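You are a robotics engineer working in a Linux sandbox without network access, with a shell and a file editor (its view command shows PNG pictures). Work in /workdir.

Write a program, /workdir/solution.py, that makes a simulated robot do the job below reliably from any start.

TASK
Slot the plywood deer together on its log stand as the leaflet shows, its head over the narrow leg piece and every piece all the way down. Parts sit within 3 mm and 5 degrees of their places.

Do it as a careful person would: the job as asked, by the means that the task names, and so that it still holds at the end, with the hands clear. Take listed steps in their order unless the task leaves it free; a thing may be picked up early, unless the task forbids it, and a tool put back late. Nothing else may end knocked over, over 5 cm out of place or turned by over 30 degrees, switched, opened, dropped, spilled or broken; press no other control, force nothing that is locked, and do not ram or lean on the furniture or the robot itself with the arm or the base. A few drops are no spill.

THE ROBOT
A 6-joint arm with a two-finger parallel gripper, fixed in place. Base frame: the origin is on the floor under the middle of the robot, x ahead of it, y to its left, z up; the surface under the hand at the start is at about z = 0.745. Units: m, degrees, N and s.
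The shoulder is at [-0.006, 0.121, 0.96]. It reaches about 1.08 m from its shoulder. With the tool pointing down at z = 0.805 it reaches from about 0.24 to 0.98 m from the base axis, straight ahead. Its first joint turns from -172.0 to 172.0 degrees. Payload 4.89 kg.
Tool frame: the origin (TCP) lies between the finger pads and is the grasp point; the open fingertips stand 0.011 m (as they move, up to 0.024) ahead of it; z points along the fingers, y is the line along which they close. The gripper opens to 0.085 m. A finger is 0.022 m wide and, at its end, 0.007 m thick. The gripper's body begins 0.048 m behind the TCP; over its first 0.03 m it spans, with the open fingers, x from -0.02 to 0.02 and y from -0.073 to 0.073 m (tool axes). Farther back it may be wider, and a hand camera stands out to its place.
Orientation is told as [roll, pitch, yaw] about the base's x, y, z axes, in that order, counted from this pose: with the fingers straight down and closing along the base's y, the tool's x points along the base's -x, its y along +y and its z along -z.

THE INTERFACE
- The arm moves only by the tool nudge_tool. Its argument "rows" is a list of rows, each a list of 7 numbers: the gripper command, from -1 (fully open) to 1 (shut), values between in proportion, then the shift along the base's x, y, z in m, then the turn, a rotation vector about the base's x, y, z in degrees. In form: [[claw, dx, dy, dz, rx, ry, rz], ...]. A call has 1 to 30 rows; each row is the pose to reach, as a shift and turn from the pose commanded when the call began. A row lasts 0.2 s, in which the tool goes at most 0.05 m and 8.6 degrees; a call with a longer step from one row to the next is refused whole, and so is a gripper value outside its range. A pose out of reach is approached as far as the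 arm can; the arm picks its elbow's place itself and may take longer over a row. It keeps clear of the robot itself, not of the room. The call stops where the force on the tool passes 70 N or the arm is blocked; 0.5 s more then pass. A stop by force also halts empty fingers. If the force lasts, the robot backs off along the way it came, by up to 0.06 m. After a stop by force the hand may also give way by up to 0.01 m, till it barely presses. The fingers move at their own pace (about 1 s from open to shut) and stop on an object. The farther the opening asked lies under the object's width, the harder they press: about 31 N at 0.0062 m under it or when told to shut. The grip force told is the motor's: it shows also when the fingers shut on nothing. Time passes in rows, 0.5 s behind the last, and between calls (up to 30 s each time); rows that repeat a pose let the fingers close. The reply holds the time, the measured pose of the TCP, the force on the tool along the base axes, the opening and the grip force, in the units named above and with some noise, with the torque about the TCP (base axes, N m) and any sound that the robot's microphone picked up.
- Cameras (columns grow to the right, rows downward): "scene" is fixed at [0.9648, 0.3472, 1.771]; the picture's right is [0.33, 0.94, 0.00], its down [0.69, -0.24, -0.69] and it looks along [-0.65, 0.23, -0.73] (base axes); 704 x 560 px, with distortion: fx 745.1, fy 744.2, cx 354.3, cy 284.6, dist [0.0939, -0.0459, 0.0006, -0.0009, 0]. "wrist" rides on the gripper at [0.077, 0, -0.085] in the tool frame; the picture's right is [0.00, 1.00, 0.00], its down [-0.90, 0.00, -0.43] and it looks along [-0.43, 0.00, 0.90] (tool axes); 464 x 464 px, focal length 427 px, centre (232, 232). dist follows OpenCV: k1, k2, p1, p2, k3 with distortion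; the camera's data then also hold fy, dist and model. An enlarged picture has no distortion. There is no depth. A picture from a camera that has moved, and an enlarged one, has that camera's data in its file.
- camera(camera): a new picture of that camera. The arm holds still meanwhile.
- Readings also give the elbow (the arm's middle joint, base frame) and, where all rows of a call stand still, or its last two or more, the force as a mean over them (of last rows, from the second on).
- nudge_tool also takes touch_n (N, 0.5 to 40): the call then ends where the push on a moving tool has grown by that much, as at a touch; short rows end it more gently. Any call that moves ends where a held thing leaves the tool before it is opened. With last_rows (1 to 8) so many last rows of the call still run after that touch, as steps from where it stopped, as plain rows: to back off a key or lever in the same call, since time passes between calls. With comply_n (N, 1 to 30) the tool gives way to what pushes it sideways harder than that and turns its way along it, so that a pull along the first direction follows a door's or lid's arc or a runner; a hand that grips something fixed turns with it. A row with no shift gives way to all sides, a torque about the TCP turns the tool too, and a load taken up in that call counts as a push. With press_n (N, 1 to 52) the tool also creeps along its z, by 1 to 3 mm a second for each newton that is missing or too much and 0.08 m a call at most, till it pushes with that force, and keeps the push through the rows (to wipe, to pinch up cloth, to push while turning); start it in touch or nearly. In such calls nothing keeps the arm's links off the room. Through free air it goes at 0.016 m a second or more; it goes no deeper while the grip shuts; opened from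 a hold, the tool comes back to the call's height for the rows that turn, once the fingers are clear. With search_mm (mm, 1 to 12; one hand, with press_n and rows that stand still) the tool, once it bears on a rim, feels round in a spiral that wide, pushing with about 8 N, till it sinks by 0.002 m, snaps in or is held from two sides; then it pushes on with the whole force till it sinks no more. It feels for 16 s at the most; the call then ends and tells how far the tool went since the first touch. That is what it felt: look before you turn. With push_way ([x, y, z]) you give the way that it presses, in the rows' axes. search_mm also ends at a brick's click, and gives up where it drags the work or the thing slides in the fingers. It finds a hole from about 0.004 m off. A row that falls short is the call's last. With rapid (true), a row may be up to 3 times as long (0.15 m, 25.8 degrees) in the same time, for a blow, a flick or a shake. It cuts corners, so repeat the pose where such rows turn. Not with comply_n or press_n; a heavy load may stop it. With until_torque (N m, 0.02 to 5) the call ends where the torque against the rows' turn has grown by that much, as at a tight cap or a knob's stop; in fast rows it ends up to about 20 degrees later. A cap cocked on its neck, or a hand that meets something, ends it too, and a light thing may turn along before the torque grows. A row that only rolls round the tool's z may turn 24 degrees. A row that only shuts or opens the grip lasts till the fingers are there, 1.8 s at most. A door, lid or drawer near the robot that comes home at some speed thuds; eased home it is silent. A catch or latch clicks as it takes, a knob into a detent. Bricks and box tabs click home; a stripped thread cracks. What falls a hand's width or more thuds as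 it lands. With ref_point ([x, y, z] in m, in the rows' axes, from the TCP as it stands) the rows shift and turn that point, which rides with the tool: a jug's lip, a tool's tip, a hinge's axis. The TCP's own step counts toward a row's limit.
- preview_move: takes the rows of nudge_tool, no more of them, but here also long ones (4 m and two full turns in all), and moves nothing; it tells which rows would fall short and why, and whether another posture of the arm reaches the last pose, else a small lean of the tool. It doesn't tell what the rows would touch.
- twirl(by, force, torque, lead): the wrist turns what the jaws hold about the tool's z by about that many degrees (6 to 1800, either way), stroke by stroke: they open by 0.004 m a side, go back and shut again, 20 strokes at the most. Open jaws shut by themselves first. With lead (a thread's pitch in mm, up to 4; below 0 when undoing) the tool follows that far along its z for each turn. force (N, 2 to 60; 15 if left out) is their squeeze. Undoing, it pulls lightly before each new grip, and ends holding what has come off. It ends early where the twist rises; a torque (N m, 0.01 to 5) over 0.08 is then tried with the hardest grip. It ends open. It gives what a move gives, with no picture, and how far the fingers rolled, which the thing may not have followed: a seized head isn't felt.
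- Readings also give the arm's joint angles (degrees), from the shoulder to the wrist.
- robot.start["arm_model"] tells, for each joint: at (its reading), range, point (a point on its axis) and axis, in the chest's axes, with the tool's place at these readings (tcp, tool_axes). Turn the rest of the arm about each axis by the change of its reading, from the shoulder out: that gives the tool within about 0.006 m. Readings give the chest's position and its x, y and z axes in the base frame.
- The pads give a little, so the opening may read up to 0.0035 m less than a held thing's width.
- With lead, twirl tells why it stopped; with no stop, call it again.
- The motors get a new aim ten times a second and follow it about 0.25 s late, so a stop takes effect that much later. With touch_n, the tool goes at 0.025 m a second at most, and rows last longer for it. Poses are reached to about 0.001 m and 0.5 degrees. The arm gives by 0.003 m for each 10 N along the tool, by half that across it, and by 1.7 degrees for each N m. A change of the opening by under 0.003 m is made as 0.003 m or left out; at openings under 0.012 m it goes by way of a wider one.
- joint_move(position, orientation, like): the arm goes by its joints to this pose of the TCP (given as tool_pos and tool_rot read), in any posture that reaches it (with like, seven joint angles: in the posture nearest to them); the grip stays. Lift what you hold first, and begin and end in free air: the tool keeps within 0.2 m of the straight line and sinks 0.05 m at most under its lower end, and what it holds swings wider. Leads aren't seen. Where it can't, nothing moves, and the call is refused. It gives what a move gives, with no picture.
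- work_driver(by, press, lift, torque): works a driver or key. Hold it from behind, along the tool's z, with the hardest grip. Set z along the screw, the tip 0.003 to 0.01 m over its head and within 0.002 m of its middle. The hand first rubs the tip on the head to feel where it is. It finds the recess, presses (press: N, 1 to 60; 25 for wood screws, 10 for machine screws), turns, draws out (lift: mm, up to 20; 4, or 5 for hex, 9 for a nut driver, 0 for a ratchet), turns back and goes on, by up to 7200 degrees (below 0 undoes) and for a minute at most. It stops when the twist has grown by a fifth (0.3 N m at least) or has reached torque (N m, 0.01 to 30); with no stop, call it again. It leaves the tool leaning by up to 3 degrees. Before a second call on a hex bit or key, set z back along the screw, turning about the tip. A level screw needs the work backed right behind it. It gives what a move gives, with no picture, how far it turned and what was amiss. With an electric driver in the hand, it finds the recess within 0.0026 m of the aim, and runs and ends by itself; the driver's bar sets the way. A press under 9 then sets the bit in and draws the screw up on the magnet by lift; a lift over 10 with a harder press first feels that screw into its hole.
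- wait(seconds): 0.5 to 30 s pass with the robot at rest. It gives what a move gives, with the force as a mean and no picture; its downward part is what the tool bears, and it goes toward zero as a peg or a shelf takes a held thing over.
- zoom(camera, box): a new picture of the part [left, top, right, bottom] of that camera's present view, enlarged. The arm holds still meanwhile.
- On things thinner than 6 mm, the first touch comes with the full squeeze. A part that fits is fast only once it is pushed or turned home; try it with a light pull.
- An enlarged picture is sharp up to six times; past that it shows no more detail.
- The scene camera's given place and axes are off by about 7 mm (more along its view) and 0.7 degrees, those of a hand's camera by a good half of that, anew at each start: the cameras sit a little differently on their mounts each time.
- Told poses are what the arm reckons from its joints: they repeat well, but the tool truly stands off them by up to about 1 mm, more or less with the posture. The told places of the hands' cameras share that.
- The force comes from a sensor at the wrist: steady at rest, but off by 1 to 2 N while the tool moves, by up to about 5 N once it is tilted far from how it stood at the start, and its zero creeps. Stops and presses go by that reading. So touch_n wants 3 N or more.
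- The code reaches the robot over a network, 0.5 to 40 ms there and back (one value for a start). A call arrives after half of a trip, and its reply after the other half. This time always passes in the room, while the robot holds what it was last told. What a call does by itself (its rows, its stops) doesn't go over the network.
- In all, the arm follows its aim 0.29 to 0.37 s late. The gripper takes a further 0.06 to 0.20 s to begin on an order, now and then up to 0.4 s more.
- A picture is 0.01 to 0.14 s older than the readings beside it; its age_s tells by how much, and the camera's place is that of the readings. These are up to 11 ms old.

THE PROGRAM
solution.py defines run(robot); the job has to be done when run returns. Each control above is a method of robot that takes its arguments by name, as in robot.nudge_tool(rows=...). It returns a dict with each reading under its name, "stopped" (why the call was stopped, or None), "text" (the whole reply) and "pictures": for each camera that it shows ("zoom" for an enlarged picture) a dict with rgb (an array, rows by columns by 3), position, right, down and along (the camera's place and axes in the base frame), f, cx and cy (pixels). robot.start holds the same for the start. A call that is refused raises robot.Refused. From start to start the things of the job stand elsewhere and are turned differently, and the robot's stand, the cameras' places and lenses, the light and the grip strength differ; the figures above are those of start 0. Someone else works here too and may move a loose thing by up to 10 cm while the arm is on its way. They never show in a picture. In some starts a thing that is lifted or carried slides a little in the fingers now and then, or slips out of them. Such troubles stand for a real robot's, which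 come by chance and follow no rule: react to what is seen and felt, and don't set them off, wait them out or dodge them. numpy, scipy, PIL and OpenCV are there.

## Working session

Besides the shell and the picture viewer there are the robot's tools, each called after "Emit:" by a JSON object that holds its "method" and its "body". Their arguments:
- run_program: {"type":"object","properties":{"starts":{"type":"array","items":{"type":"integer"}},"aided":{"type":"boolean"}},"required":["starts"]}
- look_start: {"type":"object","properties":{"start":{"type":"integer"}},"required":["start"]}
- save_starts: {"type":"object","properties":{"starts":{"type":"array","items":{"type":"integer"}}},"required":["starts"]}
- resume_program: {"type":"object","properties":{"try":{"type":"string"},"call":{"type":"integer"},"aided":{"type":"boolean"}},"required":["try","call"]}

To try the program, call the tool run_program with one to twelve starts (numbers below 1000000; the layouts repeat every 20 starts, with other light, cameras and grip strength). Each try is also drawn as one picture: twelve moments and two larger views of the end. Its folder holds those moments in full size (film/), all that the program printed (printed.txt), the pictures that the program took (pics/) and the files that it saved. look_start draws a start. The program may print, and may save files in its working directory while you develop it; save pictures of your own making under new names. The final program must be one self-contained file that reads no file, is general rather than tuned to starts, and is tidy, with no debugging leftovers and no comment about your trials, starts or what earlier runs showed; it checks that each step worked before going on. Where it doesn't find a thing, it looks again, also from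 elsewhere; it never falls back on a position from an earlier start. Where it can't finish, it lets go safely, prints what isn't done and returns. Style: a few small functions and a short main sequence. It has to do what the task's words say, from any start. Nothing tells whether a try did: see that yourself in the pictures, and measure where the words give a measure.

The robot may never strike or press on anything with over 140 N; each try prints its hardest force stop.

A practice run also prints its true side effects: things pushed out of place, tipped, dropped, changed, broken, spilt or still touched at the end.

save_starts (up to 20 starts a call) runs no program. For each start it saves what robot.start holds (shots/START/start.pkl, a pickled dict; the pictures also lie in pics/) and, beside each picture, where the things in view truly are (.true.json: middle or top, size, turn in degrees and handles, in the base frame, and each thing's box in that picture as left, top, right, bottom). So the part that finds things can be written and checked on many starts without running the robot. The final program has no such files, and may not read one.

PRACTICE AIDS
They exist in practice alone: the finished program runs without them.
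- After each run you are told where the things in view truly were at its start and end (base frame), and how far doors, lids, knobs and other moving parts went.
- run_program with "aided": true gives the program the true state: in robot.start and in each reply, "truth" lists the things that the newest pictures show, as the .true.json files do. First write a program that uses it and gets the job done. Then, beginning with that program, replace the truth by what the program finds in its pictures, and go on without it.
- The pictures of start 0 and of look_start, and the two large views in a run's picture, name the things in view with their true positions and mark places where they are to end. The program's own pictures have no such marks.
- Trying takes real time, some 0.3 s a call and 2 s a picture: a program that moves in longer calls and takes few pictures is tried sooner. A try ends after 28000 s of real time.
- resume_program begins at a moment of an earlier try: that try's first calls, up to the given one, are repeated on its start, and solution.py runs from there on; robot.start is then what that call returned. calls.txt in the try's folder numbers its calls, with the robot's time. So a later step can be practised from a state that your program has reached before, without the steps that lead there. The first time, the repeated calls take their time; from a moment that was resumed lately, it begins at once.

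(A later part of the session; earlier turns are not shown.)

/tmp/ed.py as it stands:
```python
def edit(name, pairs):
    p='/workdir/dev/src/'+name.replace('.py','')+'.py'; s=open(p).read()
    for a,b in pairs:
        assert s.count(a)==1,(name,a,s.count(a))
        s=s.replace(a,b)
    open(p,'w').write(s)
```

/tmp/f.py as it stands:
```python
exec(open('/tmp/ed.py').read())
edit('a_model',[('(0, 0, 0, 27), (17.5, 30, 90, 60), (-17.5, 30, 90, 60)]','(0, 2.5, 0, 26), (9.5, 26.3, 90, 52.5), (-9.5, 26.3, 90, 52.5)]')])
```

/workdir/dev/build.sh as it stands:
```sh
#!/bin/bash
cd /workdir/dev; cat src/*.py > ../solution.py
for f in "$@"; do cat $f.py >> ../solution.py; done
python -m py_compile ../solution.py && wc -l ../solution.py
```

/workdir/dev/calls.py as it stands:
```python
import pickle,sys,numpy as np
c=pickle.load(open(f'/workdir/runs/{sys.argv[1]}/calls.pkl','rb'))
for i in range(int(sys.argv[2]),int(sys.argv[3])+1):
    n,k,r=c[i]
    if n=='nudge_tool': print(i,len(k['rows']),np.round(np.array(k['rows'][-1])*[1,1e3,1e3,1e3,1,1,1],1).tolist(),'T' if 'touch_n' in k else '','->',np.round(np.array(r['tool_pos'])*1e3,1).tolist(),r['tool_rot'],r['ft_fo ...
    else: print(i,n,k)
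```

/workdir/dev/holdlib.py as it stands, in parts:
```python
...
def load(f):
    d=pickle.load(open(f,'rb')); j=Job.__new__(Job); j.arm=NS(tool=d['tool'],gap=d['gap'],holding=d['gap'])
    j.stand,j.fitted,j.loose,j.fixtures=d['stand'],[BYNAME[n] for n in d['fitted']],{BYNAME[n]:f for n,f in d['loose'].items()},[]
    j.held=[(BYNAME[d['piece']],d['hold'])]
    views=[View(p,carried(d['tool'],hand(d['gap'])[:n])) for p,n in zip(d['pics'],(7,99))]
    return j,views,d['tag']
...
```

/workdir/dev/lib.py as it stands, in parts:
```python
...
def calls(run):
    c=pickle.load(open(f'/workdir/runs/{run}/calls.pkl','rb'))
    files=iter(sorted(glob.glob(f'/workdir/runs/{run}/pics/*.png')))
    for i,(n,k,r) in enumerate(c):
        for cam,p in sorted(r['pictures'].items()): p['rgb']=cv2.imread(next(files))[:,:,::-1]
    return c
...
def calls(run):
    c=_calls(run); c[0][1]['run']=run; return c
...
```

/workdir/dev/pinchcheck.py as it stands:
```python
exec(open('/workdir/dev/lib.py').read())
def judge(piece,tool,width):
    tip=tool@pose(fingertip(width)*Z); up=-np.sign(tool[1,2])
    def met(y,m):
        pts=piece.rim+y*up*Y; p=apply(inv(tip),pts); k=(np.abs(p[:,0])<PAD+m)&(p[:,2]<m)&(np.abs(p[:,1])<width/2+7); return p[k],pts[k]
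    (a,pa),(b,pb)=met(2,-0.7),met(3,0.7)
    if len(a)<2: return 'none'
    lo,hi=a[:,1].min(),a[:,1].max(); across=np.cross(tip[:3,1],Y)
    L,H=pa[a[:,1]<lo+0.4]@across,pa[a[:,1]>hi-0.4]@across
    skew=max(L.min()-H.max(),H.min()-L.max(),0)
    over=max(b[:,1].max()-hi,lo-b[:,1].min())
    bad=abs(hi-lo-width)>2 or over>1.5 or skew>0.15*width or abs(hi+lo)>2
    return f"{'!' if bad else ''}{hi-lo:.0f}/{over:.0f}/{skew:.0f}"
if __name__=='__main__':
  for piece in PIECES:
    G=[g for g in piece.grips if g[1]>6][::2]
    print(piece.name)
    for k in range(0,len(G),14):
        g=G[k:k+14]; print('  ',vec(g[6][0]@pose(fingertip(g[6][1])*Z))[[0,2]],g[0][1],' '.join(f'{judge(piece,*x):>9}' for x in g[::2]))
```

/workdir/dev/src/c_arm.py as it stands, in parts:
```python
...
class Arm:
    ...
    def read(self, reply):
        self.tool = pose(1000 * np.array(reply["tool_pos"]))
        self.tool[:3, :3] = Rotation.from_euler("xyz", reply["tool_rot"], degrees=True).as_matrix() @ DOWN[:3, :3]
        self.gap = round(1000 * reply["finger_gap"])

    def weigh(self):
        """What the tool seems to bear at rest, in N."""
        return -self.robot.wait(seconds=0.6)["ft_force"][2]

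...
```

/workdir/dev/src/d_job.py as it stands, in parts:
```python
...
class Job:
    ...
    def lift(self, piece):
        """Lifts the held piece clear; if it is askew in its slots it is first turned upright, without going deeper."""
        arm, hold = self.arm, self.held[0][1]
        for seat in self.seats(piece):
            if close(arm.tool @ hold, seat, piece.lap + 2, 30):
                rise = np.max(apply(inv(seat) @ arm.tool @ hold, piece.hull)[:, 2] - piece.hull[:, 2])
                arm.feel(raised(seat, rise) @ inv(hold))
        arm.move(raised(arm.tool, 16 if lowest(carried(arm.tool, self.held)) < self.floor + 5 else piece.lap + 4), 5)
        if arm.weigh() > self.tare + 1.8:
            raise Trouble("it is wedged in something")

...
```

View /tmp/m.png

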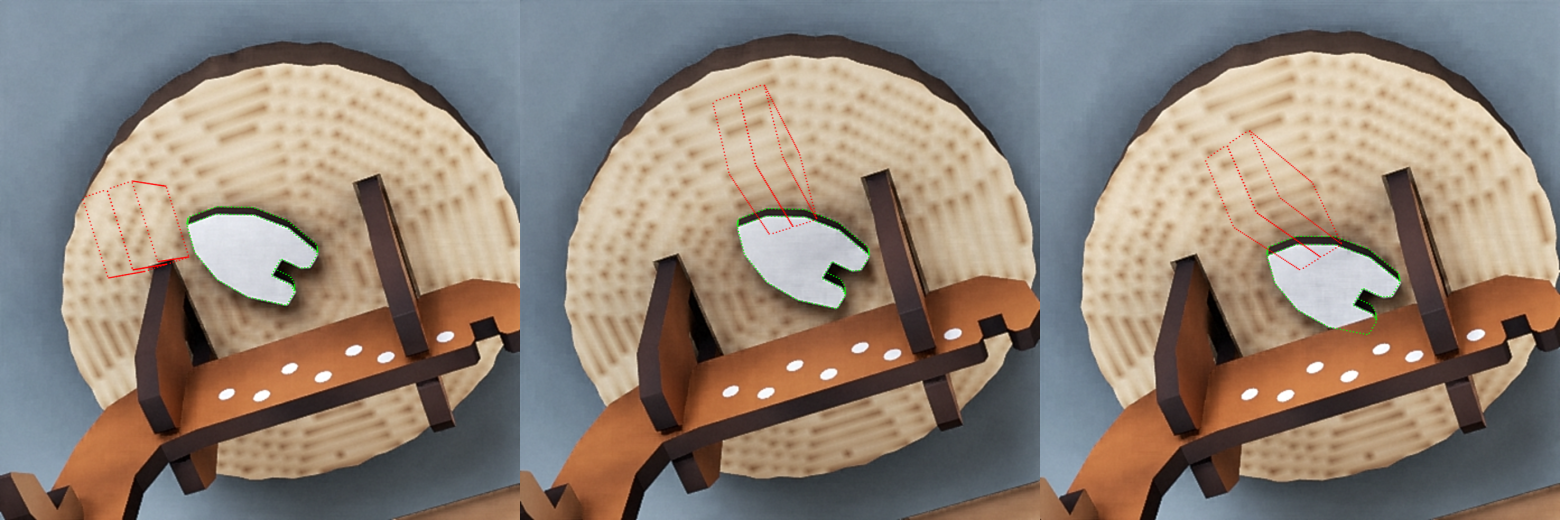

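```bash
cd /workdir; grep -n -A24 'def drag\|def shove' dev/src_bak3/d_job.py | head -70; grep -l -E '\] (drag|shove)' runs/*/log.txt; grep -h -A9 -E '\] drag' runs/*/log.txt | grep -E 'drag|fit|TROUBLE' | head -40
```

```text
338:    def shove(self, piece):
339-        """Pushes a piece that is hemmed in out into the open."""
340-        arm, (start, end) = self.arm, self.choose_shove(piece)
341-        arm.jaws(0)
342-        if not self.travel(raised(start, 30)):
343-            raise Trouble("there is no free way to it")
344-        del self.loose[piece]
345-        arm.feel(start)
346-        arm.feel(pose((end - start)[:3, 3]) @ arm.tool)
347-        self.last_seen[piece] = pose((arm.tool - start)[:3, 3]) @ self.last_seen[piece]
348-        arm.move(raised(pose(0.05 * (start - end)[:3, 3]) @ arm.tool, 40), 15)
349-
350-    def last_look(self, piece, frame):
351-        """The frame of a piece that the hand hovers over, once a new picture shows that it is still there."""
352-        spot = pose(apply(frame, piece.middle))
353-        view, parts = self.snap("wrist", spot[:3, 3], piece.size / 2 + 10), carried(inv(spot), [(piece, frame)])
354-        now, share = fit(parts, spot, (1, 1, 0.1, 0.2, 0.2, 1), [view], self.things(), (2, 1, 0.5))
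355-        if share < SEEN or not close(now, spot, 2.5, 3):
356-            raise Trouble("it is no longer where it was")
357-        return now @ inv(spot) @ frame
358-
359-    def pick(self, piece, grip, width):
360-        """Comes to the piece along the fingers and shuts them on it."""
361-        arm, frame = self.arm, self.loose[piece]
362-        back = max(30, np.max(-apply(inv(grip), piece.hull)[:, 2]) + 34) if width == 6 else 40
runs/024_start41/log.txt
runs/025_start40/log.txt
runs/025_start43/log.txt
runs/025_start49/log.txt
runs/025_start58/log.txt
runs/026_start43/log.txt
runs/035_start43/log.txt
runs/035_start97/log.txt
runs/035_start98/log.txt
runs/038_start310/log.txt
runs/042_start108/log.txt
[134] drag antlers
    fit antlerx1 v2 0.05 (504.9 702 754.9 52.5 -86.1 -91.7) d(1.7 -1.8 -0.9 -3.6 -2.2 -0.4)
    fit antlerx1 v2 0.87 (476 694.7 757.5 55 -88 -87.7) d(-0.6 -10.9 1 -14.4 -2.3 -3.5)*
    fit antlerx1 v1 0.89 (475.8 694.6 757.5 55 -87.8 -88.0) d(-0.2 -0.1 0.1 0.2 0.1 0)
[74] drag narrow leg piece
    fit narrowx1 v2 0.37 (12.9 713.8 755.9 59 83.3 85.1) d(2.5 -1.3 -0.2 -0.2 -0.2 0.5)
    fit narrowx1 v3 0.81 (-1.6 707.3 757.3 58.6 84 84.5) d(-3 15.7 2 10.7 1.3 -10.0)*
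[100] drag narrow leg piece
    fit narrowx1 v2 0.82 (-4.2 706.5 756.9 58.6 83.3 84.6) d(0.2 -0.5 -2.7 -0.5 -0.3 0.2)
[114] drag narrow leg piece
    fit narrowx1 v2 0.07 (-3.6 706.3 755.7 56 90.6 80.7) d(-0.4 -1.2 0.5 4.7 2.8 -4.2)
    fit narrowx1 v3 0.83 (-27.1 709 756.7 58.8 83.6 84.9) d(-4.1 11.8 -0.4 7.2 -1 13.7)*
[141] drag narrow leg piece
    fit narrowx1 v2 0.75 (-30.3 709.1 755.5 58.9 82.4 85.1) d(1.2 -1.2 -3 -0.8 -0.6 0.1)
[155] drag narrow leg piece
    fit narrowx1 v2 0.85 (-34.3 707.5 756.3 58.8 83.2 84.8) d(-0.1 0.8 -4.2 0.6 0.3 -0.3)
[169] drag narrow leg piece
    fit narrowx1 v2 0.67 (-39.2 707.8 754 59.3 81.1 85.7) d(2 -2.2 -4.5 -1.4 -0.9 1.0)
[183] drag narrow leg piece
    fit narrowx1 v2 0.87 (-42.9 704.2 756.7 58.8 83.4 84.7) d(-2.1 2.8 -4.6 1.5 0.9 -1.0)
    fit narrowx1 v1 0.74 (-42.7 703.1 757.1 58.9 83.8 84.6) d(0.1 -0.9 0.2 -0.1 0.3 0.2)
[415] drag tail
    fit tailx1 v2 0.05 (353.9 686.4 753.9 67.2 -68 -68.8) d(-3 -3.6 0.8 -1.4 0.2 3.4)
    fit tailx1 v3 0.79 (370.1 697.5 757.7 70.5 -70.8 -70.5) d(-0.5 2.9 0.3 8.5 3.1 12.0)*
    fit tailx1 v1 0.70 (369.5 696.9 757.8 70.2 -71.3 -70.4) d(-0.6 -0.5 0.1 0 0.1 -0.2)
[292] drag antlers
    fit bodyx4 v2 0.70 (350.3 728.7 753.8 0 0 -0.7) d(-0.3 -0.1 -0.1 0 0 -0.1)
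    fit antlerx1 v3 0.16 (409.6 715.4 774 49.4 23.6 -121.3) d(0.8 0.4 1.5 -0.4 -0.6 0.3)*
    fit antlerx1 v3 0.32 (376.3 779.2 777.6 -1.7 -132.5 0.7) d(2.5 -1.9 -0.4 0 2.5 1.5)*
    fit antlerx1 v3 0.28 (427.4 727.9 766.2 -103.1 92 69.0) d(-4.5 0.9 1.7 2.5 2 -1.3)*
[399] drag antlers
    fit bodyx4 v2 0.69 (350.5 728.8 753.8 0 0 -0.7) d(0.2 0 0.1 0 0 0)
    fit antlerx1 v3 0.18 (399.6 696.7 838.4 18.7 -151.2 1.6) d(0.8 -2.1 -0.1 -2.3 -2.5 -0.3)
    fit antlerx1 v3 0.29 (383.4 780.4 779.3 2.8 -150 -1.6) d(-1 -1.1 0.7 -0.6 -0.1 -2.3)*
    fit antlerx1 v3 0.24 (423.1 724.9 754.1 5.3 -17.8 -101.6) d(4.7 -1.2 0.2 0.2 -5.4 3.4)*
[78] drag narrow leg piece
    fit narrowx1 v2 0.07 (507.4 766.4 757.3 95.3 3.7 9.6) d(1.8 0.2 -3.3 5.4 0.4 3.4)
    fit narrowx1 v3 0.93 (501.8 727.2 757.5 89.7 6 6.5) d(0.1 3.8 2.3 10.6 1.5 -10.2)*
[104] drag narrow leg piece
    fit logx1 v2 0.84 (399.8 679 754.2 0 0 0.3) d(0 0.2 -0.1 0 0 0.1)
```

```bash
cd /workdir; dev/build.sh harness
```

```text
1267 ../solution.py
```

Emit:
{"method": "run_program", "body": {"starts": [110,111,112,113,114,115,116,117,118,119,120,121]}}

```text
start 110: the program ran to its end; ended at 350 s after 169 calls; force stops 0; side effects: none; picture: runs/043_start110/film.png
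truly, at the start (base frame, m): narrow leg piece middle [0.13, 0.615, 0.793], turned 0.0 degrees; wide leg piece middle [0.47, 0.72, 0.793], turned 0.0 degrees; deer body middle [0.1, 0.72, 0.791], turned 0.0 degrees; antler piece middle [0.535, 0.615, 0.784], turned 0.0 degrees; deer tail middle [0.44, 0.595, 0.773], turned 0.0 degrees; slotted log stand middle [0.3, 0.679, 0.767], turned 0.0 degrees; deer kit board middle [0.3, 0.645, 0.754], turned 0.0 degrees
truly, at the end (base frame, m): narrow leg piece middle [0.335, 0.679, 0.805], turned 90.0 degrees; wide leg piece middle [0.267, 0.679, 0.805], turned 90.0 degrees; deer body middle [0.315, 0.679, 0.849], turned 0.0 degrees; antler piece middle [0.357, 0.679, 0.895], turned 90.0 degrees; deer tail middle [0.249, 0.68, 0.845], turned -90.0 degrees; slotted log stand middle [0.301, 0.679, 0.767], turned 0.0 degrees; deer kit board middle [0.3, 0.645, 0.754], turned 0.0 degrees; deer leaflet middle [0.309, 0.937, 0.878], turned 3.0 degrees
cpu 32 calls 170

start 111: the program ran to its end; ended at 349 s after 173 calls; force stops 0; side effects: none; picture: runs/043_start111/film.png
truly, at the start (base frame, m): narrow leg piece middle [0.18, 0.615, 0.793], turned 0.0 degrees; wide leg piece middle [0.52, 0.72, 0.793], turned 0.0 degrees; deer body middle [0.15, 0.72, 0.791], turned 0.0 degrees; antler piece middle [0.585, 0.615, 0.784], turned 0.0 degrees; deer tail middle [0.49, 0.595, 0.773], turned 0.0 degrees; deer kit board middle [0.35, 0.645, 0.754], turned 0.0 degrees; slotted log stand middle [0.35, 0.679, 0.767], turned 0.0 degrees
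truly, at the end (base frame, m): narrow leg piece middle [0.384, 0.68, 0.805], turned 90.0 degrees; wide leg piece middle [0.316, 0.68, 0.805], turned 90.0 degrees; deer body middle [0.364, 0.68, 0.849], turned 0.0 degrees; antler piece middle [0.407, 0.68, 0.895], turned 90.0 degrees; deer tail middle [0.298, 0.68, 0.845], turned 90.0 degrees; slotted log stand middle [0.35, 0.679, 0.767], turned 0.0 degrees; deer kit board middle [0.35, 0.645, 0.754], turned 0.0 degrees; deer leaflet middle [0.376, 0.935, 0.878], turned 2.0 degrees
cpu 34 calls 174

start 112: the program ran to its end; ended at 345 s after 166 calls; force stops 0; side effects: none; picture: runs/043_start112/film.png
truly, at the start (base frame, m): narrow leg piece middle [0.13, 0.615, 0.793], turned 0.0 degrees; wide leg piece middle [0.47, 0.72, 0.793], turned 0.0 degrees; deer body middle [0.1, 0.72, 0.791], turned 0.0 degrees; antler piece middle [0.535, 0.615, 0.784], turned 0.0 degrees; deer tail middle [0.44, 0.595, 0.773], turned 0.0 degrees; slotted log stand middle [0.3, 0.679, 0.767], turned 0.0 degrees; deer kit board middle [0.3, 0.645, 0.754], turned 0.0 degrees
truly, at the end (base frame, m): narrow leg piece middle [0.334, 0.68, 0.805], turned 90.0 degrees; wide leg piece middle [0.266, 0.68, 0.805], turned 90.0 degrees; deer body middle [0.315, 0.68, 0.849], turned 0.0 degrees; antler piece middle [0.357, 0.68, 0.895], turned -90.0 degrees; deer tail middle [0.248, 0.68, 0.845], turned -90.0 degrees; slotted log stand middle [0.3, 0.679, 0.767], turned 0.0 degrees; deer kit board middle [0.3, 0.645, 0.754], turned 0.0 degrees; deer leaflet middle [0.23, 0.937, 0.878], turned 0.0 degrees
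cpu 31 calls 167

start 113: the program ran to its end; ended at 355 s after 168 calls; force stops 0; side effects: none; picture: runs/043_start113/film.png
truly, at the start (base frame, m): narrow leg piece middle [0.08, 0.665, 0.793], turned 0.0 degrees; wide leg piece middle [0.42, 0.77, 0.793], turned 0.0 degrees; deer body middle [0.05, 0.77, 0.791], turned 0.0 degrees; antler piece middle [0.485, 0.665, 0.784], turned 0.0 degrees; deer tail middle [0.39, 0.645, 0.773], turned 0.0 degrees; deer kit board middle [0.25, 0.695, 0.754], turned 0.0 degrees; slotted log stand middle [0.25, 0.729, 0.767], turned 0.0 degrees
truly, at the end (base frame, m): narrow leg piece middle [0.284, 0.73, 0.805], turned 90.0 degrees; wide leg piece middle [0.216, 0.73, 0.805], turned -90.0 degrees; deer body middle [0.265, 0.73, 0.849], turned 0.0 degrees; antler piece middle [0.307, 0.73, 0.895], turned 90.0 degrees; deer tail middle [0.198, 0.73, 0.844], turned 90.0 degrees; slotted log stand middle [0.25, 0.729, 0.767], turned 0.0 degrees; deer kit board middle [0.25, 0.695, 0.754], turned 0.0 degrees; deer leaflet middle [0.226, 0.992, 0.878], turned 1.0 degrees
cpu 32 calls 169

start 114: the program ran to its end; ended at 349 s after 169 calls; force stops 0; side effects: none; picture: runs/043_start114/film.png
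truly, at the start (base frame, m): narrow leg piece middle [0.13, 0.615, 0.793], turned 0.0 degrees; wide leg piece middle [0.47, 0.72, 0.793], turned 0.0 degrees; deer body middle [0.1, 0.72, 0.791], turned 0.0 degrees; antler piece middle [0.535, 0.615, 0.784], turned 0.0 degrees; deer tail middle [0.44, 0.595, 0.773], turned 0.0 degrees; deer kit board middle [0.3, 0.645, 0.754], turned 0.0 degrees; slotted log stand middle [0.3, 0.679, 0.767], turned 0.0 degrees
truly, at the end (base frame, m): narrow leg piece middle [0.334, 0.68, 0.805], turned 90.0 degrees; wide leg piece middle [0.266, 0.68, 0.805], turned -90.0 degrees; deer body middle [0.315, 0.68, 0.849], turned 0.0 degrees; antler piece middle [0.357, 0.68, 0.895], turned 90.0 degrees; deer tail middle [0.248, 0.68, 0.844], turned -90.0 degrees; slotted log stand middle [0.3, 0.679, 0.767], turned 0.0 degrees; deer kit board middle [0.3, 0.645, 0.754], turned 0.0 degrees; deer leaflet middle [0.319, 0.937, 0.878], turned 0.0 degrees
cpu 31 calls 170

start 115: the program ran to its end; ended at 508 s after 232 calls; force stops 0; side effects: none; picture: runs/043_start115/film.png
truly, at the start (base frame, m): narrow leg piece middle [0.13, 0.715, 0.793], turned 0.0 degrees; wide leg piece middle [0.47, 0.82, 0.793], turned 0.0 degrees; deer body middle [0.1, 0.82, 0.791], turned 0.0 degrees; antler piece middle [0.535, 0.715, 0.784], turned 0.0 degrees; deer tail middle [0.44, 0.695, 0.773], turned 0.0 degrees; deer kit board middle [0.3, 0.745, 0.754], turned 0.0 degrees; slotted log stand middle [0.3, 0.779, 0.767], turned 0.0 degrees
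truly, at the end (base frame, m): narrow leg piece middle [0.334, 0.779, 0.805], turned -90.0 degrees; wide leg piece middle [0.266, 0.78, 0.805], turned 90.0 degrees; deer body middle [0.315, 0.779, 0.849], turned 0.0 degrees; antler piece middle [0.357, 0.779, 0.895], turned -90.0 degrees; deer tail middle [0.249, 0.78, 0.844], turned -90.0 degrees; slotted log stand middle [0.3, 0.779, 0.767], turned 0.0 degrees; deer kit board middle [0.3, 0.745, 0.754], turned 0.0 degrees; deer leaflet middle [0.336, 1.037, 0.878], turned -2.0 degrees
wide leg piece: it slipped out of the fingers
cpu 56 calls 233

start 116: the program ran to its end; ended at 358 s after 174 calls; force stops 0; side effects: none; picture: runs/043_start116/film.png
truly, at the start (base frame, m): narrow leg piece middle [0.23, 0.615, 0.793], turned 0.0 degrees; wide leg piece middle [0.57, 0.72, 0.793], turned 0.0 degrees; deer body middle [0.2, 0.72, 0.791], turned 0.0 degrees; antler piece middle [0.635, 0.615, 0.784], turned 0.0 degrees; deer tail middle [0.54, 0.595, 0.773], turned 0.0 degrees
truly, at the end (base frame, m): narrow leg piece middle [0.434, 0.68, 0.805], turned -90.0 degrees; wide leg piece middle [0.366, 0.68, 0.805], turned -90.0 degrees; deer body middle [0.414, 0.68, 0.849], turned 0.0 degrees; antler piece middle [0.457, 0.68, 0.895], turned -90.0 degrees; deer tail middle [0.348, 0.681, 0.844], turned -90.0 degrees; slotted log stand middle [0.4, 0.679, 0.767], turned 0.0 degrees; deer kit board middle [0.4, 0.645, 0.754], turned 0.0 degrees; deer leaflet middle [0.403, 0.942, 0.878], turned 1.0 degrees
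cpu 32 calls 175

start 117: the program ran to its end; ended at 353 s after 171 calls; force stops 0; side effects: none; picture: runs/043_start117/film.png
truly, at the start (base frame, m): narrow leg piece middle [0.18, 0.615, 0.793], turned 0.0 degrees; wide leg piece middle [0.52, 0.72, 0.793], turned 0.0 degrees; deer body middle [0.15, 0.72, 0.791], turned 0.0 degrees; antler piece middle [0.585, 0.615, 0.784], turned 0.0 degrees; deer tail middle [0.49, 0.595, 0.773], turned 0.0 degrees
truly, at the end (base frame, m): narrow leg piece middle [0.384, 0.68, 0.805], turned 90.0 degrees; wide leg piece middle [0.316, 0.68, 0.805], turned 90.0 degrees; deer body middle [0.364, 0.68, 0.849], turned 0.0 degrees; antler piece middle [0.407, 0.679, 0.895], turned 90.0 degrees; deer tail middle [0.298, 0.68, 0.844], turned 89.0 degrees; slotted log stand middle [0.35, 0.679, 0.767], turned 0.0 degrees; deer kit board middle [0.35, 0.645, 0.754], turned 0.0 degrees; deer leaflet middle [0.405, 0.935, 0.878], turned 0.0 degrees
cpu 33 calls 172

start 118: the program ran to its end; ended at 370 s after 179 calls; force stops 0; side effects: none; picture: runs/043_start118/film.png
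truly, at the start (base frame, m): narrow leg piece middle [0.13, 0.615, 0.793], turned 0.0 degrees; wide leg piece middle [0.47, 0.72, 0.793], turned 0.0 degrees; deer body middle [0.1, 0.72, 0.791], turned 0.0 degrees; antler piece middle [0.535, 0.615, 0.784], turned 0.0 degrees; deer tail middle [0.44, 0.595, 0.773], turned 0.0 degrees
truly, at the end (base frame, m): narrow leg piece middle [0.333, 0.679, 0.805], turned -90.0 degrees; wide leg piece middle [0.265, 0.68, 0.805], turned 90.0 degrees; deer body middle [0.313, 0.68, 0.849], turned -1.0 degrees; antler piece middle [0.356, 0.679, 0.895], turned 90.0 degrees; deer tail middle [0.247, 0.68, 0.844], turned 89.0 degrees; slotted log stand middle [0.299, 0.679, 0.767], turned 0.0 degrees; deer kit board middle [0.3, 0.645, 0.754], turned 0.0 degrees; deer leaflet middle [0.327, 0.944, 0.878], turned -1.0 degrees
cpu 36 calls 180

start 119: the program ran to its end; ended at 400 s after 195 calls; force stops 0; side effects: none; picture: runs/043_start119/film.png
truly, at the start (base frame, m): narrow leg piece middle [0.13, 0.715, 0.793], turned 0.0 degrees; wide leg piece middle [0.47, 0.82, 0.793], turned 0.0 degrees; deer body middle [0.1, 0.82, 0.791], turned 0.0 degrees; antler piece middle [0.535, 0.715, 0.784], turned 0.0 degrees; deer tail middle [0.44, 0.695, 0.773], turned 0.0 degrees
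truly, at the end (base frame, m): narrow leg piece middle [0.334, 0.78, 0.805], turned 90.0 degrees; wide leg piece middle [0.266, 0.78, 0.805], turned -90.0 degrees; deer body middle [0.314, 0.78, 0.849], turned 0.0 degrees; antler piece middle [0.357, 0.78, 0.895], turned -90.0 degrees; deer tail middle [0.248, 0.781, 0.844], turned 90.0 degrees; slotted log stand middle [0.3, 0.779, 0.767], turned 0.0 degrees; deer kit board middle [0.3, 0.745, 0.754], turned 0.0 degrees; deer leaflet middle [0.285, 1.041, 0.878], turned 1.0 degrees
tail: it is wedged in something
cpu 32 calls 196

start 120: the program ran to its end; ended at 345 s after 167 calls; force stops 0; side effects: none; picture: runs/043_start120/film.png
truly, at the start (base frame, m): narrow leg piece middle [0.03, 0.665, 0.793], turned 0.0 degrees; wide leg piece middle [0.37, 0.77, 0.793], turned 0.0 degrees; deer body middle [0.0, 0.77, 0.791], turned 0.0 degrees; antler piece middle [0.435, 0.665, 0.784], turned 0.0 degrees; deer tail middle [0.34, 0.645, 0.773], turned 0.0 degrees
truly, at the end (base frame, m): narrow leg piece middle [0.234, 0.729, 0.805], turned -90.0 degrees; wide leg piece middle [0.166, 0.729, 0.805], turned 90.0 degrees; deer body middle [0.214, 0.729, 0.849], turned 0.0 degrees; antler piece middle [0.257, 0.729, 0.895], turned -90.0 degrees; deer tail middle [0.148, 0.729, 0.844], turned 90.0 degrees; slotted log stand middle [0.2, 0.729, 0.767], turned 0.0 degrees; deer kit board middle [0.2, 0.695, 0.754], turned 0.0 degrees; deer leaflet middle [0.2, 0.985, 0.878], turned 0.0 degrees
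cpu 32 calls 168

start 121: the program ran to its end; ended at 363 s after 176 calls; force stops 0; side effects: none; picture: runs/043_start121/film.png
truly, at the start (base frame, m): narrow leg piece middle [0.13, 0.665, 0.793], turned 0.0 degrees; wide leg piece middle [0.47, 0.77, 0.793], turned 0.0 degrees; deer body middle [0.1, 0.77, 0.791], turned 0.0 degrees; antler piece middle [0.535, 0.665, 0.784], turned 0.0 degrees; deer tail middle [0.44, 0.645, 0.773], turned 0.0 degrees
truly, at the end (base frame, m): narrow leg piece middle [0.334, 0.73, 0.805], turned 90.0 degrees; wide leg piece middle [0.266, 0.73, 0.805], turned 90.0 degrees; deer body middle [0.314, 0.73, 0.849], turned 0.0 degrees; antler piece middle [0.357, 0.73, 0.895], turned -90.0 degrees; deer tail middle [0.248, 0.73, 0.844], turned -90.0 degrees; slotted log stand middle [0.3, 0.729, 0.767], turned 0.0 degrees; deer kit board middle [0.3, 0.695, 0.754], turned 0.0 degrees; deer leaflet middle [0.377, 0.984, 0.878], turned 2.0 degrees
cpu 37 calls 177
```

```bash
cd /workdir; grep -n -B6 -A12 TROUBLE runs/043_start119/log.txt | cut -c1-150; cat > /tmp/e.py <<'E'
import pickle,glob,re,numpy as np
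D=[]
for f in sorted(glob.glob('/workdir/runs/04[2-9]*/calls.pkl')):
    run=f.split('/')[-2]; c=pickle.load(open(f,'rb'))
    W=[k for k in range(len(c)) if c[k][0]=='wait']
    for i in map(int,re.findall(r'\[(\d+)\] lift',open(f.replace('calls.pkl','log.txt')).read())):
        a=[k for k in W if k<i]; b=[k for k in W if i<=k<i+5]
        if a and b: D.append((round(c[a[-1]][2]['ft_force'][2]-c[b[0]][2]['ft_force'][2],1),run,b[0]))
d=np.array([x[0] for x in D]); print(len(d),np.percentile(d,[0,1,5,50,95,99,100]).round(2)); print(sorted(D)[-8:])
E
python /tmp/e.py
```

```text
94-    fit bodyx1 v2 0.83 (301.9 779.8 813.1 0.2 0.2 -0.9) d(0 0.2 -0.1 0.1 0.1 0.2)
95-    fit antlerx1 v2 0.74 (359 778.7 866 0.6 0 88.9) d(0.1 -0.1 -4.1 0.3 -0.4 0)*
96-    grip [0] 6 (441.7 693.5 801 -1.3 -179.9 -0.5)
97-[150] pick tail
98-    fit tailx1 v1 0.66 (441.2 693.7 755.3 0.3 0.1 -0.6) d(-0.5 -0.1 0 0 0 0.2)
99-[158] lift tail
100:[160] TROUBLE it is wedged in something
101-[164] find_again tail
102-[164] inspect tail
103-    fit tailx1 v2 0.98 (439.7 694.4 755.1 0.3 0.2 -0.9) d(-1.9 0.6 -0.3 -0.1 0.1 -0.1)
104-    grip [0] 6 (439.9 694.2 800.8 -1.5 -179.8 -0.4)
105-[170] pick tail
106-    fit tailx1 v1 0.87 (439.1 694.4 755.1 0.3 0.2 -1.0) d(-0.6 0 0 0 0 -0.1)
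107-[179] lift tail
108-[181] put tail
109-[184] measure_hold
110-    fit antlerx5 v1 0.83 (301.5 779.1 755.2 0 0.1 -0.9) d(-0.3 -0.6 0.1 0 0 0.1)
111-    fit antlerx5 v1 0.84 (297.1 785.4 754.4 0.2 0.4 -0.6) d(4.6 -2.6 -0.8 0.2 0.3 0.3)*
112-    fit tailx1 v2 0.78 (250.7 780.5 873.3 0.3 0.1 88.6) d(0.6 0.7 -0.2 -0.2 0 0.5)*
122 [-1.1  -0.38 -0.09  0.7   1.4   1.58  2.1 ]
[(1.4, '042_start102', 134), (1.4, '042_start105', 106), (1.5, '042_start105', 396), (1.5, '042_start107', 179), (1.5, '042_start43', 226), (1.5, '043_start111', 133), (1.6, '042_start43', 253), (2.1, '043_start119', 159)]
```

```bash
cd /workdir; python - <<'E'
import pickle
for run,a,b in (('043_start119',150,183),('043_start111',122,136)):
    c=pickle.load(open(f'/workdir/runs/{run}/calls.pkl','rb'))
    for i in range(a,b):
        n,k,r=c[i]
        if n!='zoom': print(i,n,len(k.get('rows',[])),r['time'],r['tool_pos'][2],r['ft_force'],r['wrist_torque'],r['finger_gap'],r['grip_force'])
    print(c[[i for i in range(a,b) if c[i][0]=='wait'][0]][2]['text'])
E
```

```text
150 nudge_tool 6 312.3 0.9834 [0.5, 0.0, 0.2] [0.01, 0.05, 0.03] 0.0203 0.1
151 nudge_tool 14 315.8 0.9109 [0.0, 0.9, 0.0] [-0.14, 0.0, 0.01] 0.0199 0.0
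152 nudge_tool 5 317.5 0.8315 [0.4, -0.5, 1.0] [0.08, 0.06, 0.02] 0.0199 0.1
153 wait 0 318.6 0.8315 [-0.4, -0.6, 1.4] [0.09, -0.05, 0.02] 0.0199 0.0
155 nudge_tool 2 319.7 0.8224 [-0.1, 0.1, 0.0] [-0.01, -0.01, 0.02] 0.0199 0.0
156 nudge_tool 10 322.4 0.8016 [-0.6, -0.1, 0.7] [0.02, -0.1, 0.03] 0.0199 0.1
157 nudge_tool 6 324.9 0.8017 [-0.9, 0.6, 0.1] [0.02, -0.14, 0.04] 0.0059 34.1
158 nudge_tool 7 327.0 0.8174 [-0.2, 0.7, -0.3] [-0.1, -0.03, 0.01] 0.0059 34.0
159 wait 0 328.1 0.8174 [-0.4, 0.5, -0.7] [-0.07, -0.06, 0.01] 0.0059 34.8
160 nudge_tool 8 329.8 0.8114 [-0.2, 0.2, 1.3] [-0.01, -0.05, 0.03] 0.0059 34.3
161 nudge_tool 5 331.0 0.8113 [-0.3, 0.1, 1.5] [0.05, -0.06, 0.03] 0.0059 33.9
162 nudge_tool 6 333.3 0.8113 [-0.8, -0.5, 0.8] [0.07, -0.13, 0.02] 0.0199 0.0
163 nudge_tool 7 335.4 0.8663 [0.1, 0.2, -0.7] [-0.05, 0.01, 0.01] 0.0199 0.1
164 nudge_tool 2 336.5 0.8862 [-0.2, 0.2, -0.4] [-0.04, -0.04, 0.0] 0.0199 0.0
165 nudge_tool 11 339.4 0.8953 [0.6, 0.0, 0.8] [0.0, 0.1, 0.05] 0.0199 0.0
166 nudge_tool 6 342.3 0.8953 [0.8, -0.4, 1.2] [0.05, 0.14, 0.05] 0.0846 0.1
168 nudge_tool 19 346.8 0.895 [0.1, -0.2, 0.4] [0.02, 0.01, 0.03] 0.0846 0.0
170 nudge_tool 6 350.0 0.895 [0.5, -0.3, 1.0] [0.01, 0.06, 0.03] 0.0203 0.0
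171 nudge_tool 21 354.9 0.8718 [0.5, 0.0, 0.8] [-0.01, 0.06, 0.03] 0.0203 0.0
172 nudge_tool 4 356.4 0.8708 [0.1, -0.3, 0.2] [0.04, 0.0, 0.01] 0.0203 0.0
173 nudge_tool 3 357.7 0.8308 [-0.8, -0.3, 0.1] [0.04, -0.12, 0.02] 0.0203 0.0
174 wait 0 358.8 0.8309 [-0.4, 0.1, 0.4] [-0.03, -0.07, 0.02] 0.0203 0.0
176 nudge_tool 2 360.0 0.8227 [0.2, 0.1, 0.9] [-0.02, 0.02, 0.03] 0.0203 0.1
177 nudge_tool 10 362.6 0.8013 [0.2, -0.4, 0.9] [0.06, 0.02, 0.04] 0.0203 0.0
178 nudge_tool 6 364.9 0.8013 [0.5, -0.3, 0.9] [0.09, 0.06, 0.04] 0.0059 33.6
179 nudge_tool 7 367.0 0.8169 [-0.4, -0.4, 0.4] [0.06, -0.06, 0.0] 0.0059 34.9
180 wait 0 368.1 0.8169 [-0.4, -0.1, 0.5] [0.02, -0.08, 0.0] 0.0059 34.9
181 nudge_tool 7 370.6 0.9219 [0.1, -0.2, 0.6] [0.03, 0.02, 0.0] 0.0059 34.0
182 nudge_tool 21 375.4 1.049 [-0.8, 0.4, 0.0] [-0.06, -0.13, 0.02] 0.0059 34.7
time: 318.6
tool_pos: [0.4418, 0.6938, 0.8315]
tool_rot: [0.1, 0.2, -0.9]
ft_force: [-0.4, -0.6, 1.4]
mean force: [0.04, -0.48, 1.09]
wrist_torque: [0.09, -0.05, 0.02]
finger_gap: 0.0199
grip_force: 0.0
joint angles: [51.4, 49.6, 0.0, 64.9, 114.4, 89.8, 52.2]
elbow: [0.2561, 0.257, 1.2361]
chest position: [0.0002, 0.0001, 0.9599]
chest axes: [[1.0, 0.0, 0.0], [0.0, 1.0, 0.0], [0.0, 0.0, 1.0]]
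123 nudge_tool 6 249.2 0.9707 [0.9, -0.1, 0.8] [0.01, 0.17, 0.04] 0.0196 0.0
124 nudge_tool 21 254.0 0.8733 [-0.1, -0.3, 0.8] [0.03, -0.02, 0.02] 0.0196 0.1
125 nudge_tool 5 255.7 0.8674 [0.4, -0.9, 0.1] [0.11, 0.08, 0.02] 0.0196 0.0
126 nudge_tool 2 256.8 0.8475 [0.3, -1.4, 0.4] [0.2, 0.05, 0.03] 0.0196 0.0
127 wait 0 257.9 0.8475 [0.7, -1.2, 0.7] [0.17, 0.11, 0.03] 0.0196 0.1
129 nudge_tool 2 258.9 0.8392 [0.3, -0.6, 0.6] [0.09, 0.05, 0.01] 0.0196 0.0
130 nudge_tool 16 262.8 0.8024 [0.0, -1.1, 0.8] [0.15, 0.0, 0.02] 0.0196 0.0
131 nudge_tool 6 265.3 0.8024 [0.0, -1.9, 0.5] [0.09, -0.01, 0.01] 0.006 28.9
132 nudge_tool 7 267.3 0.8185 [-0.5, -0.8, -0.8] [0.13, -0.07, 0.0] 0.006 28.9
133 wait 0 268.4 0.8184 [-0.3, -0.6, -0.8] [0.1, -0.04, 0.0] 0.006 28.9
134 nudge_tool 6 270.4 0.8987 [0.3, -0.7, -0.6] [0.11, 0.05, 0.01] 0.006 29.0
135 nudge_tool 21 275.2 0.9635 [1.0, -0.2, -0.7] [0.05, 0.15, 0.0] 0.006 28.8
time: 257.9
tool_pos: [0.5849, 0.616, 0.8475]
tool_rot: [-0.2, 0.1, -0.3]
ft_force: [0.7, -1.2, 0.7]
mean force: [0.54, -1.14, 0.5]
wrist_torque: [0.17, 0.11, 0.03]
finger_gap: 0.0196
grip_force: 0.1
joint angles: [40.1, 51.2, 0.0, 59.1, 110.1, 90.1, 40.3]
elbow: [0.3089, 0.2187, 1.226]
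chest position: [-0.0001, -0.0, 0.9601]
chest axes: [[1.0, 0.0, 0.0], [0.0, 1.0, 0.0], [0.0, 0.0, 1.0]]
```

```bash
cd /workdir; sed -i "s/\['ft_force'\]/['mean force']/g" /tmp/e.py; python /tmp/e.py; python dev/calls.py 039_start310 18 34 | cut -c1-170;  python - <<'E'
import pickle
c=pickle.load(open(f'/workdir/runs/039_start310/calls.pkl','rb'))
print([(i,c[i][2].get('mean force'),c[i][2].get('ft_force')) for i in range(18,34) if c[i][0]!='zoom'])
E
```

```text
122 [-0.6  -0.56 -0.1   0.7   1.4   1.6   1.8 ]
[(1.4, '042_start102', 54), (1.4, '042_start107', 179), (1.4, '042_start43', 226), (1.4, '043_start111', 133), (1.5, '042_start102', 109), (1.6, '043_start111', 105), (1.6, '043_start119', 159), (1.8, '042_start43', 253)]
18 15 [1.0, 0.2, -9.9, -5.9, 16.3, 0.3, -0.7] T -> [265.7, 687.9, 830.9] [0.2, -11.1, -90.1] [-0.6, -0.6, 2.3] 6.0 stopped in row 7: th []
19 11 [1.0, -0.5, -8.0, -7.4, 11.1, 0.1, -0.5] T -> [265.7, 689.1, 830.3] [0.4, -8.4, -90.1] [-0.7, -2.5, 1.0] 6.0 stopped in row 4: th []
20 9 [1.0, -0.5, -9.2, -6.8, 8.4, 0.4, -0.6] T -> [264.7, 687.8, 830.5] [0.6, -6.2, -90.5] [0.6, -3.2, 3.1] 6.0 stopped in row 4: th []
21 7 [1.0, 0.5, -7.9, -7.0, 6.2, 0.5, -0.2] T -> [264.6, 687.6, 830.5] [0.3, -4.1, -90.4] [-0.4, 1.0, 0.4] 6.0 stopped in row 4: th []
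22 6 [1.0, 0.6, -7.7, -7.0, 4.1, 0.3, -0.2] T -> [265.5, 685.9, 831.1] [0.1, -2.3, -90.5] [0.0, -2.7, 2.3] 6.0 stopped in row 4: th []
23 5 [1.0, -0.3, -6.0, -7.6, 2.3, 0.1, -0.1] T -> [265.2, 685.9, 829.7] [0.3, -0.4, -90.6] [0.1, -0.6, 0.7] 6.0 stopped in row 4: th []
24 5 [1.0, -0.0, -6.0, -6.2, 0.4, 0.3, -0.0] T -> [264.8, 685.9, 829.3] [0.0, 0.8, -90.6] [-1.0, -1.3, 0.7] 6.0 stopped in row 4: th []
25 5 [1.0, 0.4, -6.0, -5.8, -0.8, 0.0, -0.0] T -> [264.8, 686.0, 828.9] [-0.2, 0.6, -90.6] [0.3, -2.3, 0.4] 6.0 stopped in row 4: th []
26 7 [1.0, 0.0, 0.0, 18.0, 0.0, 0.0, -0.0]  -> [265.2, 686.0, 846.6] [-0.4, 0.1, -90.6] [-0.5, -0.3, -3.6] 6.0  []
27 21 [1.0, 0.2, -3.4, 7.7, 0.1, -0.7, 100.8]  -> [264.9, 683.2, 854.5] [0.1, -0.6, 9.9] [-0.8, 0.2, -3.6] 6.0  []
28 19 [1.0, 0.2, -2.9, 6.0, -0.2, -0.1, 79.2]  -> [265.1, 680.1, 860.1] [0.1, 0.1, 89.4] [0.4, -0.5, -2.8] 6.0  []
29 zoom {'camera': 'wrist', 'box': [35, 44, 455, 464]}
30 5 [1.0, -0.1, 0.2, 59.7, -0.1, 0.1, 0.0]  -> [265.4, 680.0, 919.7] [0.1, 0.1, 89.4] [-0.4, -0.2, -2.9] 6.0  []
31 8 [1.0, 7.6, -73.2, 93.9, 0.1, -0.1, -18.8]  -> [272.5, 607.4, 1013.9] [0.1, -0.3, 70.7] [-0.6, 0.0, -3.0] 6.0  []
32 zoom {'camera': 'wrist', 'box': [0, 0, 464, 464]}Traceback (most recent call last):
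  File "/workdir/dev/calls.py", line 4, in <module>
    n,k,r=c[i]
          ~^^^
IndexError: list index out of range
Traceback (most recent call last):
  File "<stdin>", line 3, in <module>
IndexError: list index out of range
```

```bash
cd /workdir; cat > /tmp/f.py <<'E'
exec(open('/tmp/ed.py').read())
edit('c_arm',[('["ft_force"][2]','["mean force"][2]')])
edit('d_job',[('self.tare + 1.8','self.tare + 2.4')])
E
python /tmp/f.py; dev/build.sh harness; cat > /tmp/sum.py <<'E'
import sys,glob,re
for f in sorted(glob.glob(f'/workdir/runs/{sys.argv[1]}_*/log.txt')):
    t=open(f).read(); print(f.split('/')[-2],{k:len(re.findall(r'\] '+k,t)) for k in ('measure_hold','lift','pick','check','find_again','shove','TROUBLE')})
E
python /tmp/sum.py 043
```

```text
1267 ../solution.py
043_start110 {'measure_hold': 5, 'lift': 5, 'pick': 5, 'check': 5, 'find_again': 0, 'shove': 0, 'TROUBLE': 0}
043_start111 {'measure_hold': 7, 'lift': 5, 'pick': 5, 'check': 5, 'find_again': 0, 'shove': 0, 'TROUBLE': 0}
043_start112 {'measure_hold': 5, 'lift': 5, 'pick': 5, 'check': 5, 'find_again': 0, 'shove': 0, 'TROUBLE': 0}
043_start113 {'measure_hold': 5, 'lift': 5, 'pick': 5, 'check': 5, 'find_again': 0, 'shove': 0, 'TROUBLE': 0}
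043_start114 {'measure_hold': 5, 'lift': 5, 'pick': 5, 'check': 5, 'find_again': 0, 'shove': 0, 'TROUBLE': 0}
043_start115 {'measure_hold': 7, 'lift': 7, 'pick': 7, 'check': 5, 'find_again': 2, 'shove': 0, 'TROUBLE': 1}
043_start116 {'measure_hold': 5, 'lift': 5, 'pick': 5, 'check': 5, 'find_again': 0, 'shove': 0, 'TROUBLE': 0}
043_start117 {'measure_hold': 6, 'lift': 5, 'pick': 5, 'check': 5, 'find_again': 0, 'shove': 0, 'TROUBLE': 0}
043_start118 {'measure_hold': 8, 'lift': 5, 'pick': 5, 'check': 5, 'find_again': 0, 'shove': 0, 'TROUBLE': 0}
043_start119 {'measure_hold': 6, 'lift': 6, 'pick': 6, 'check': 5, 'find_again': 1, 'shove': 0, 'TROUBLE': 1}
043_start120 {'measure_hold': 5, 'lift': 5, 'pick': 5, 'check': 5, 'find_again': 0, 'shove': 0, 'TROUBLE': 0}
043_start121 {'measure_hold': 8, 'lift': 5, 'pick': 5, 'check': 5, 'find_again': 0, 'shove': 0, 'TROUBLE': 0}
```

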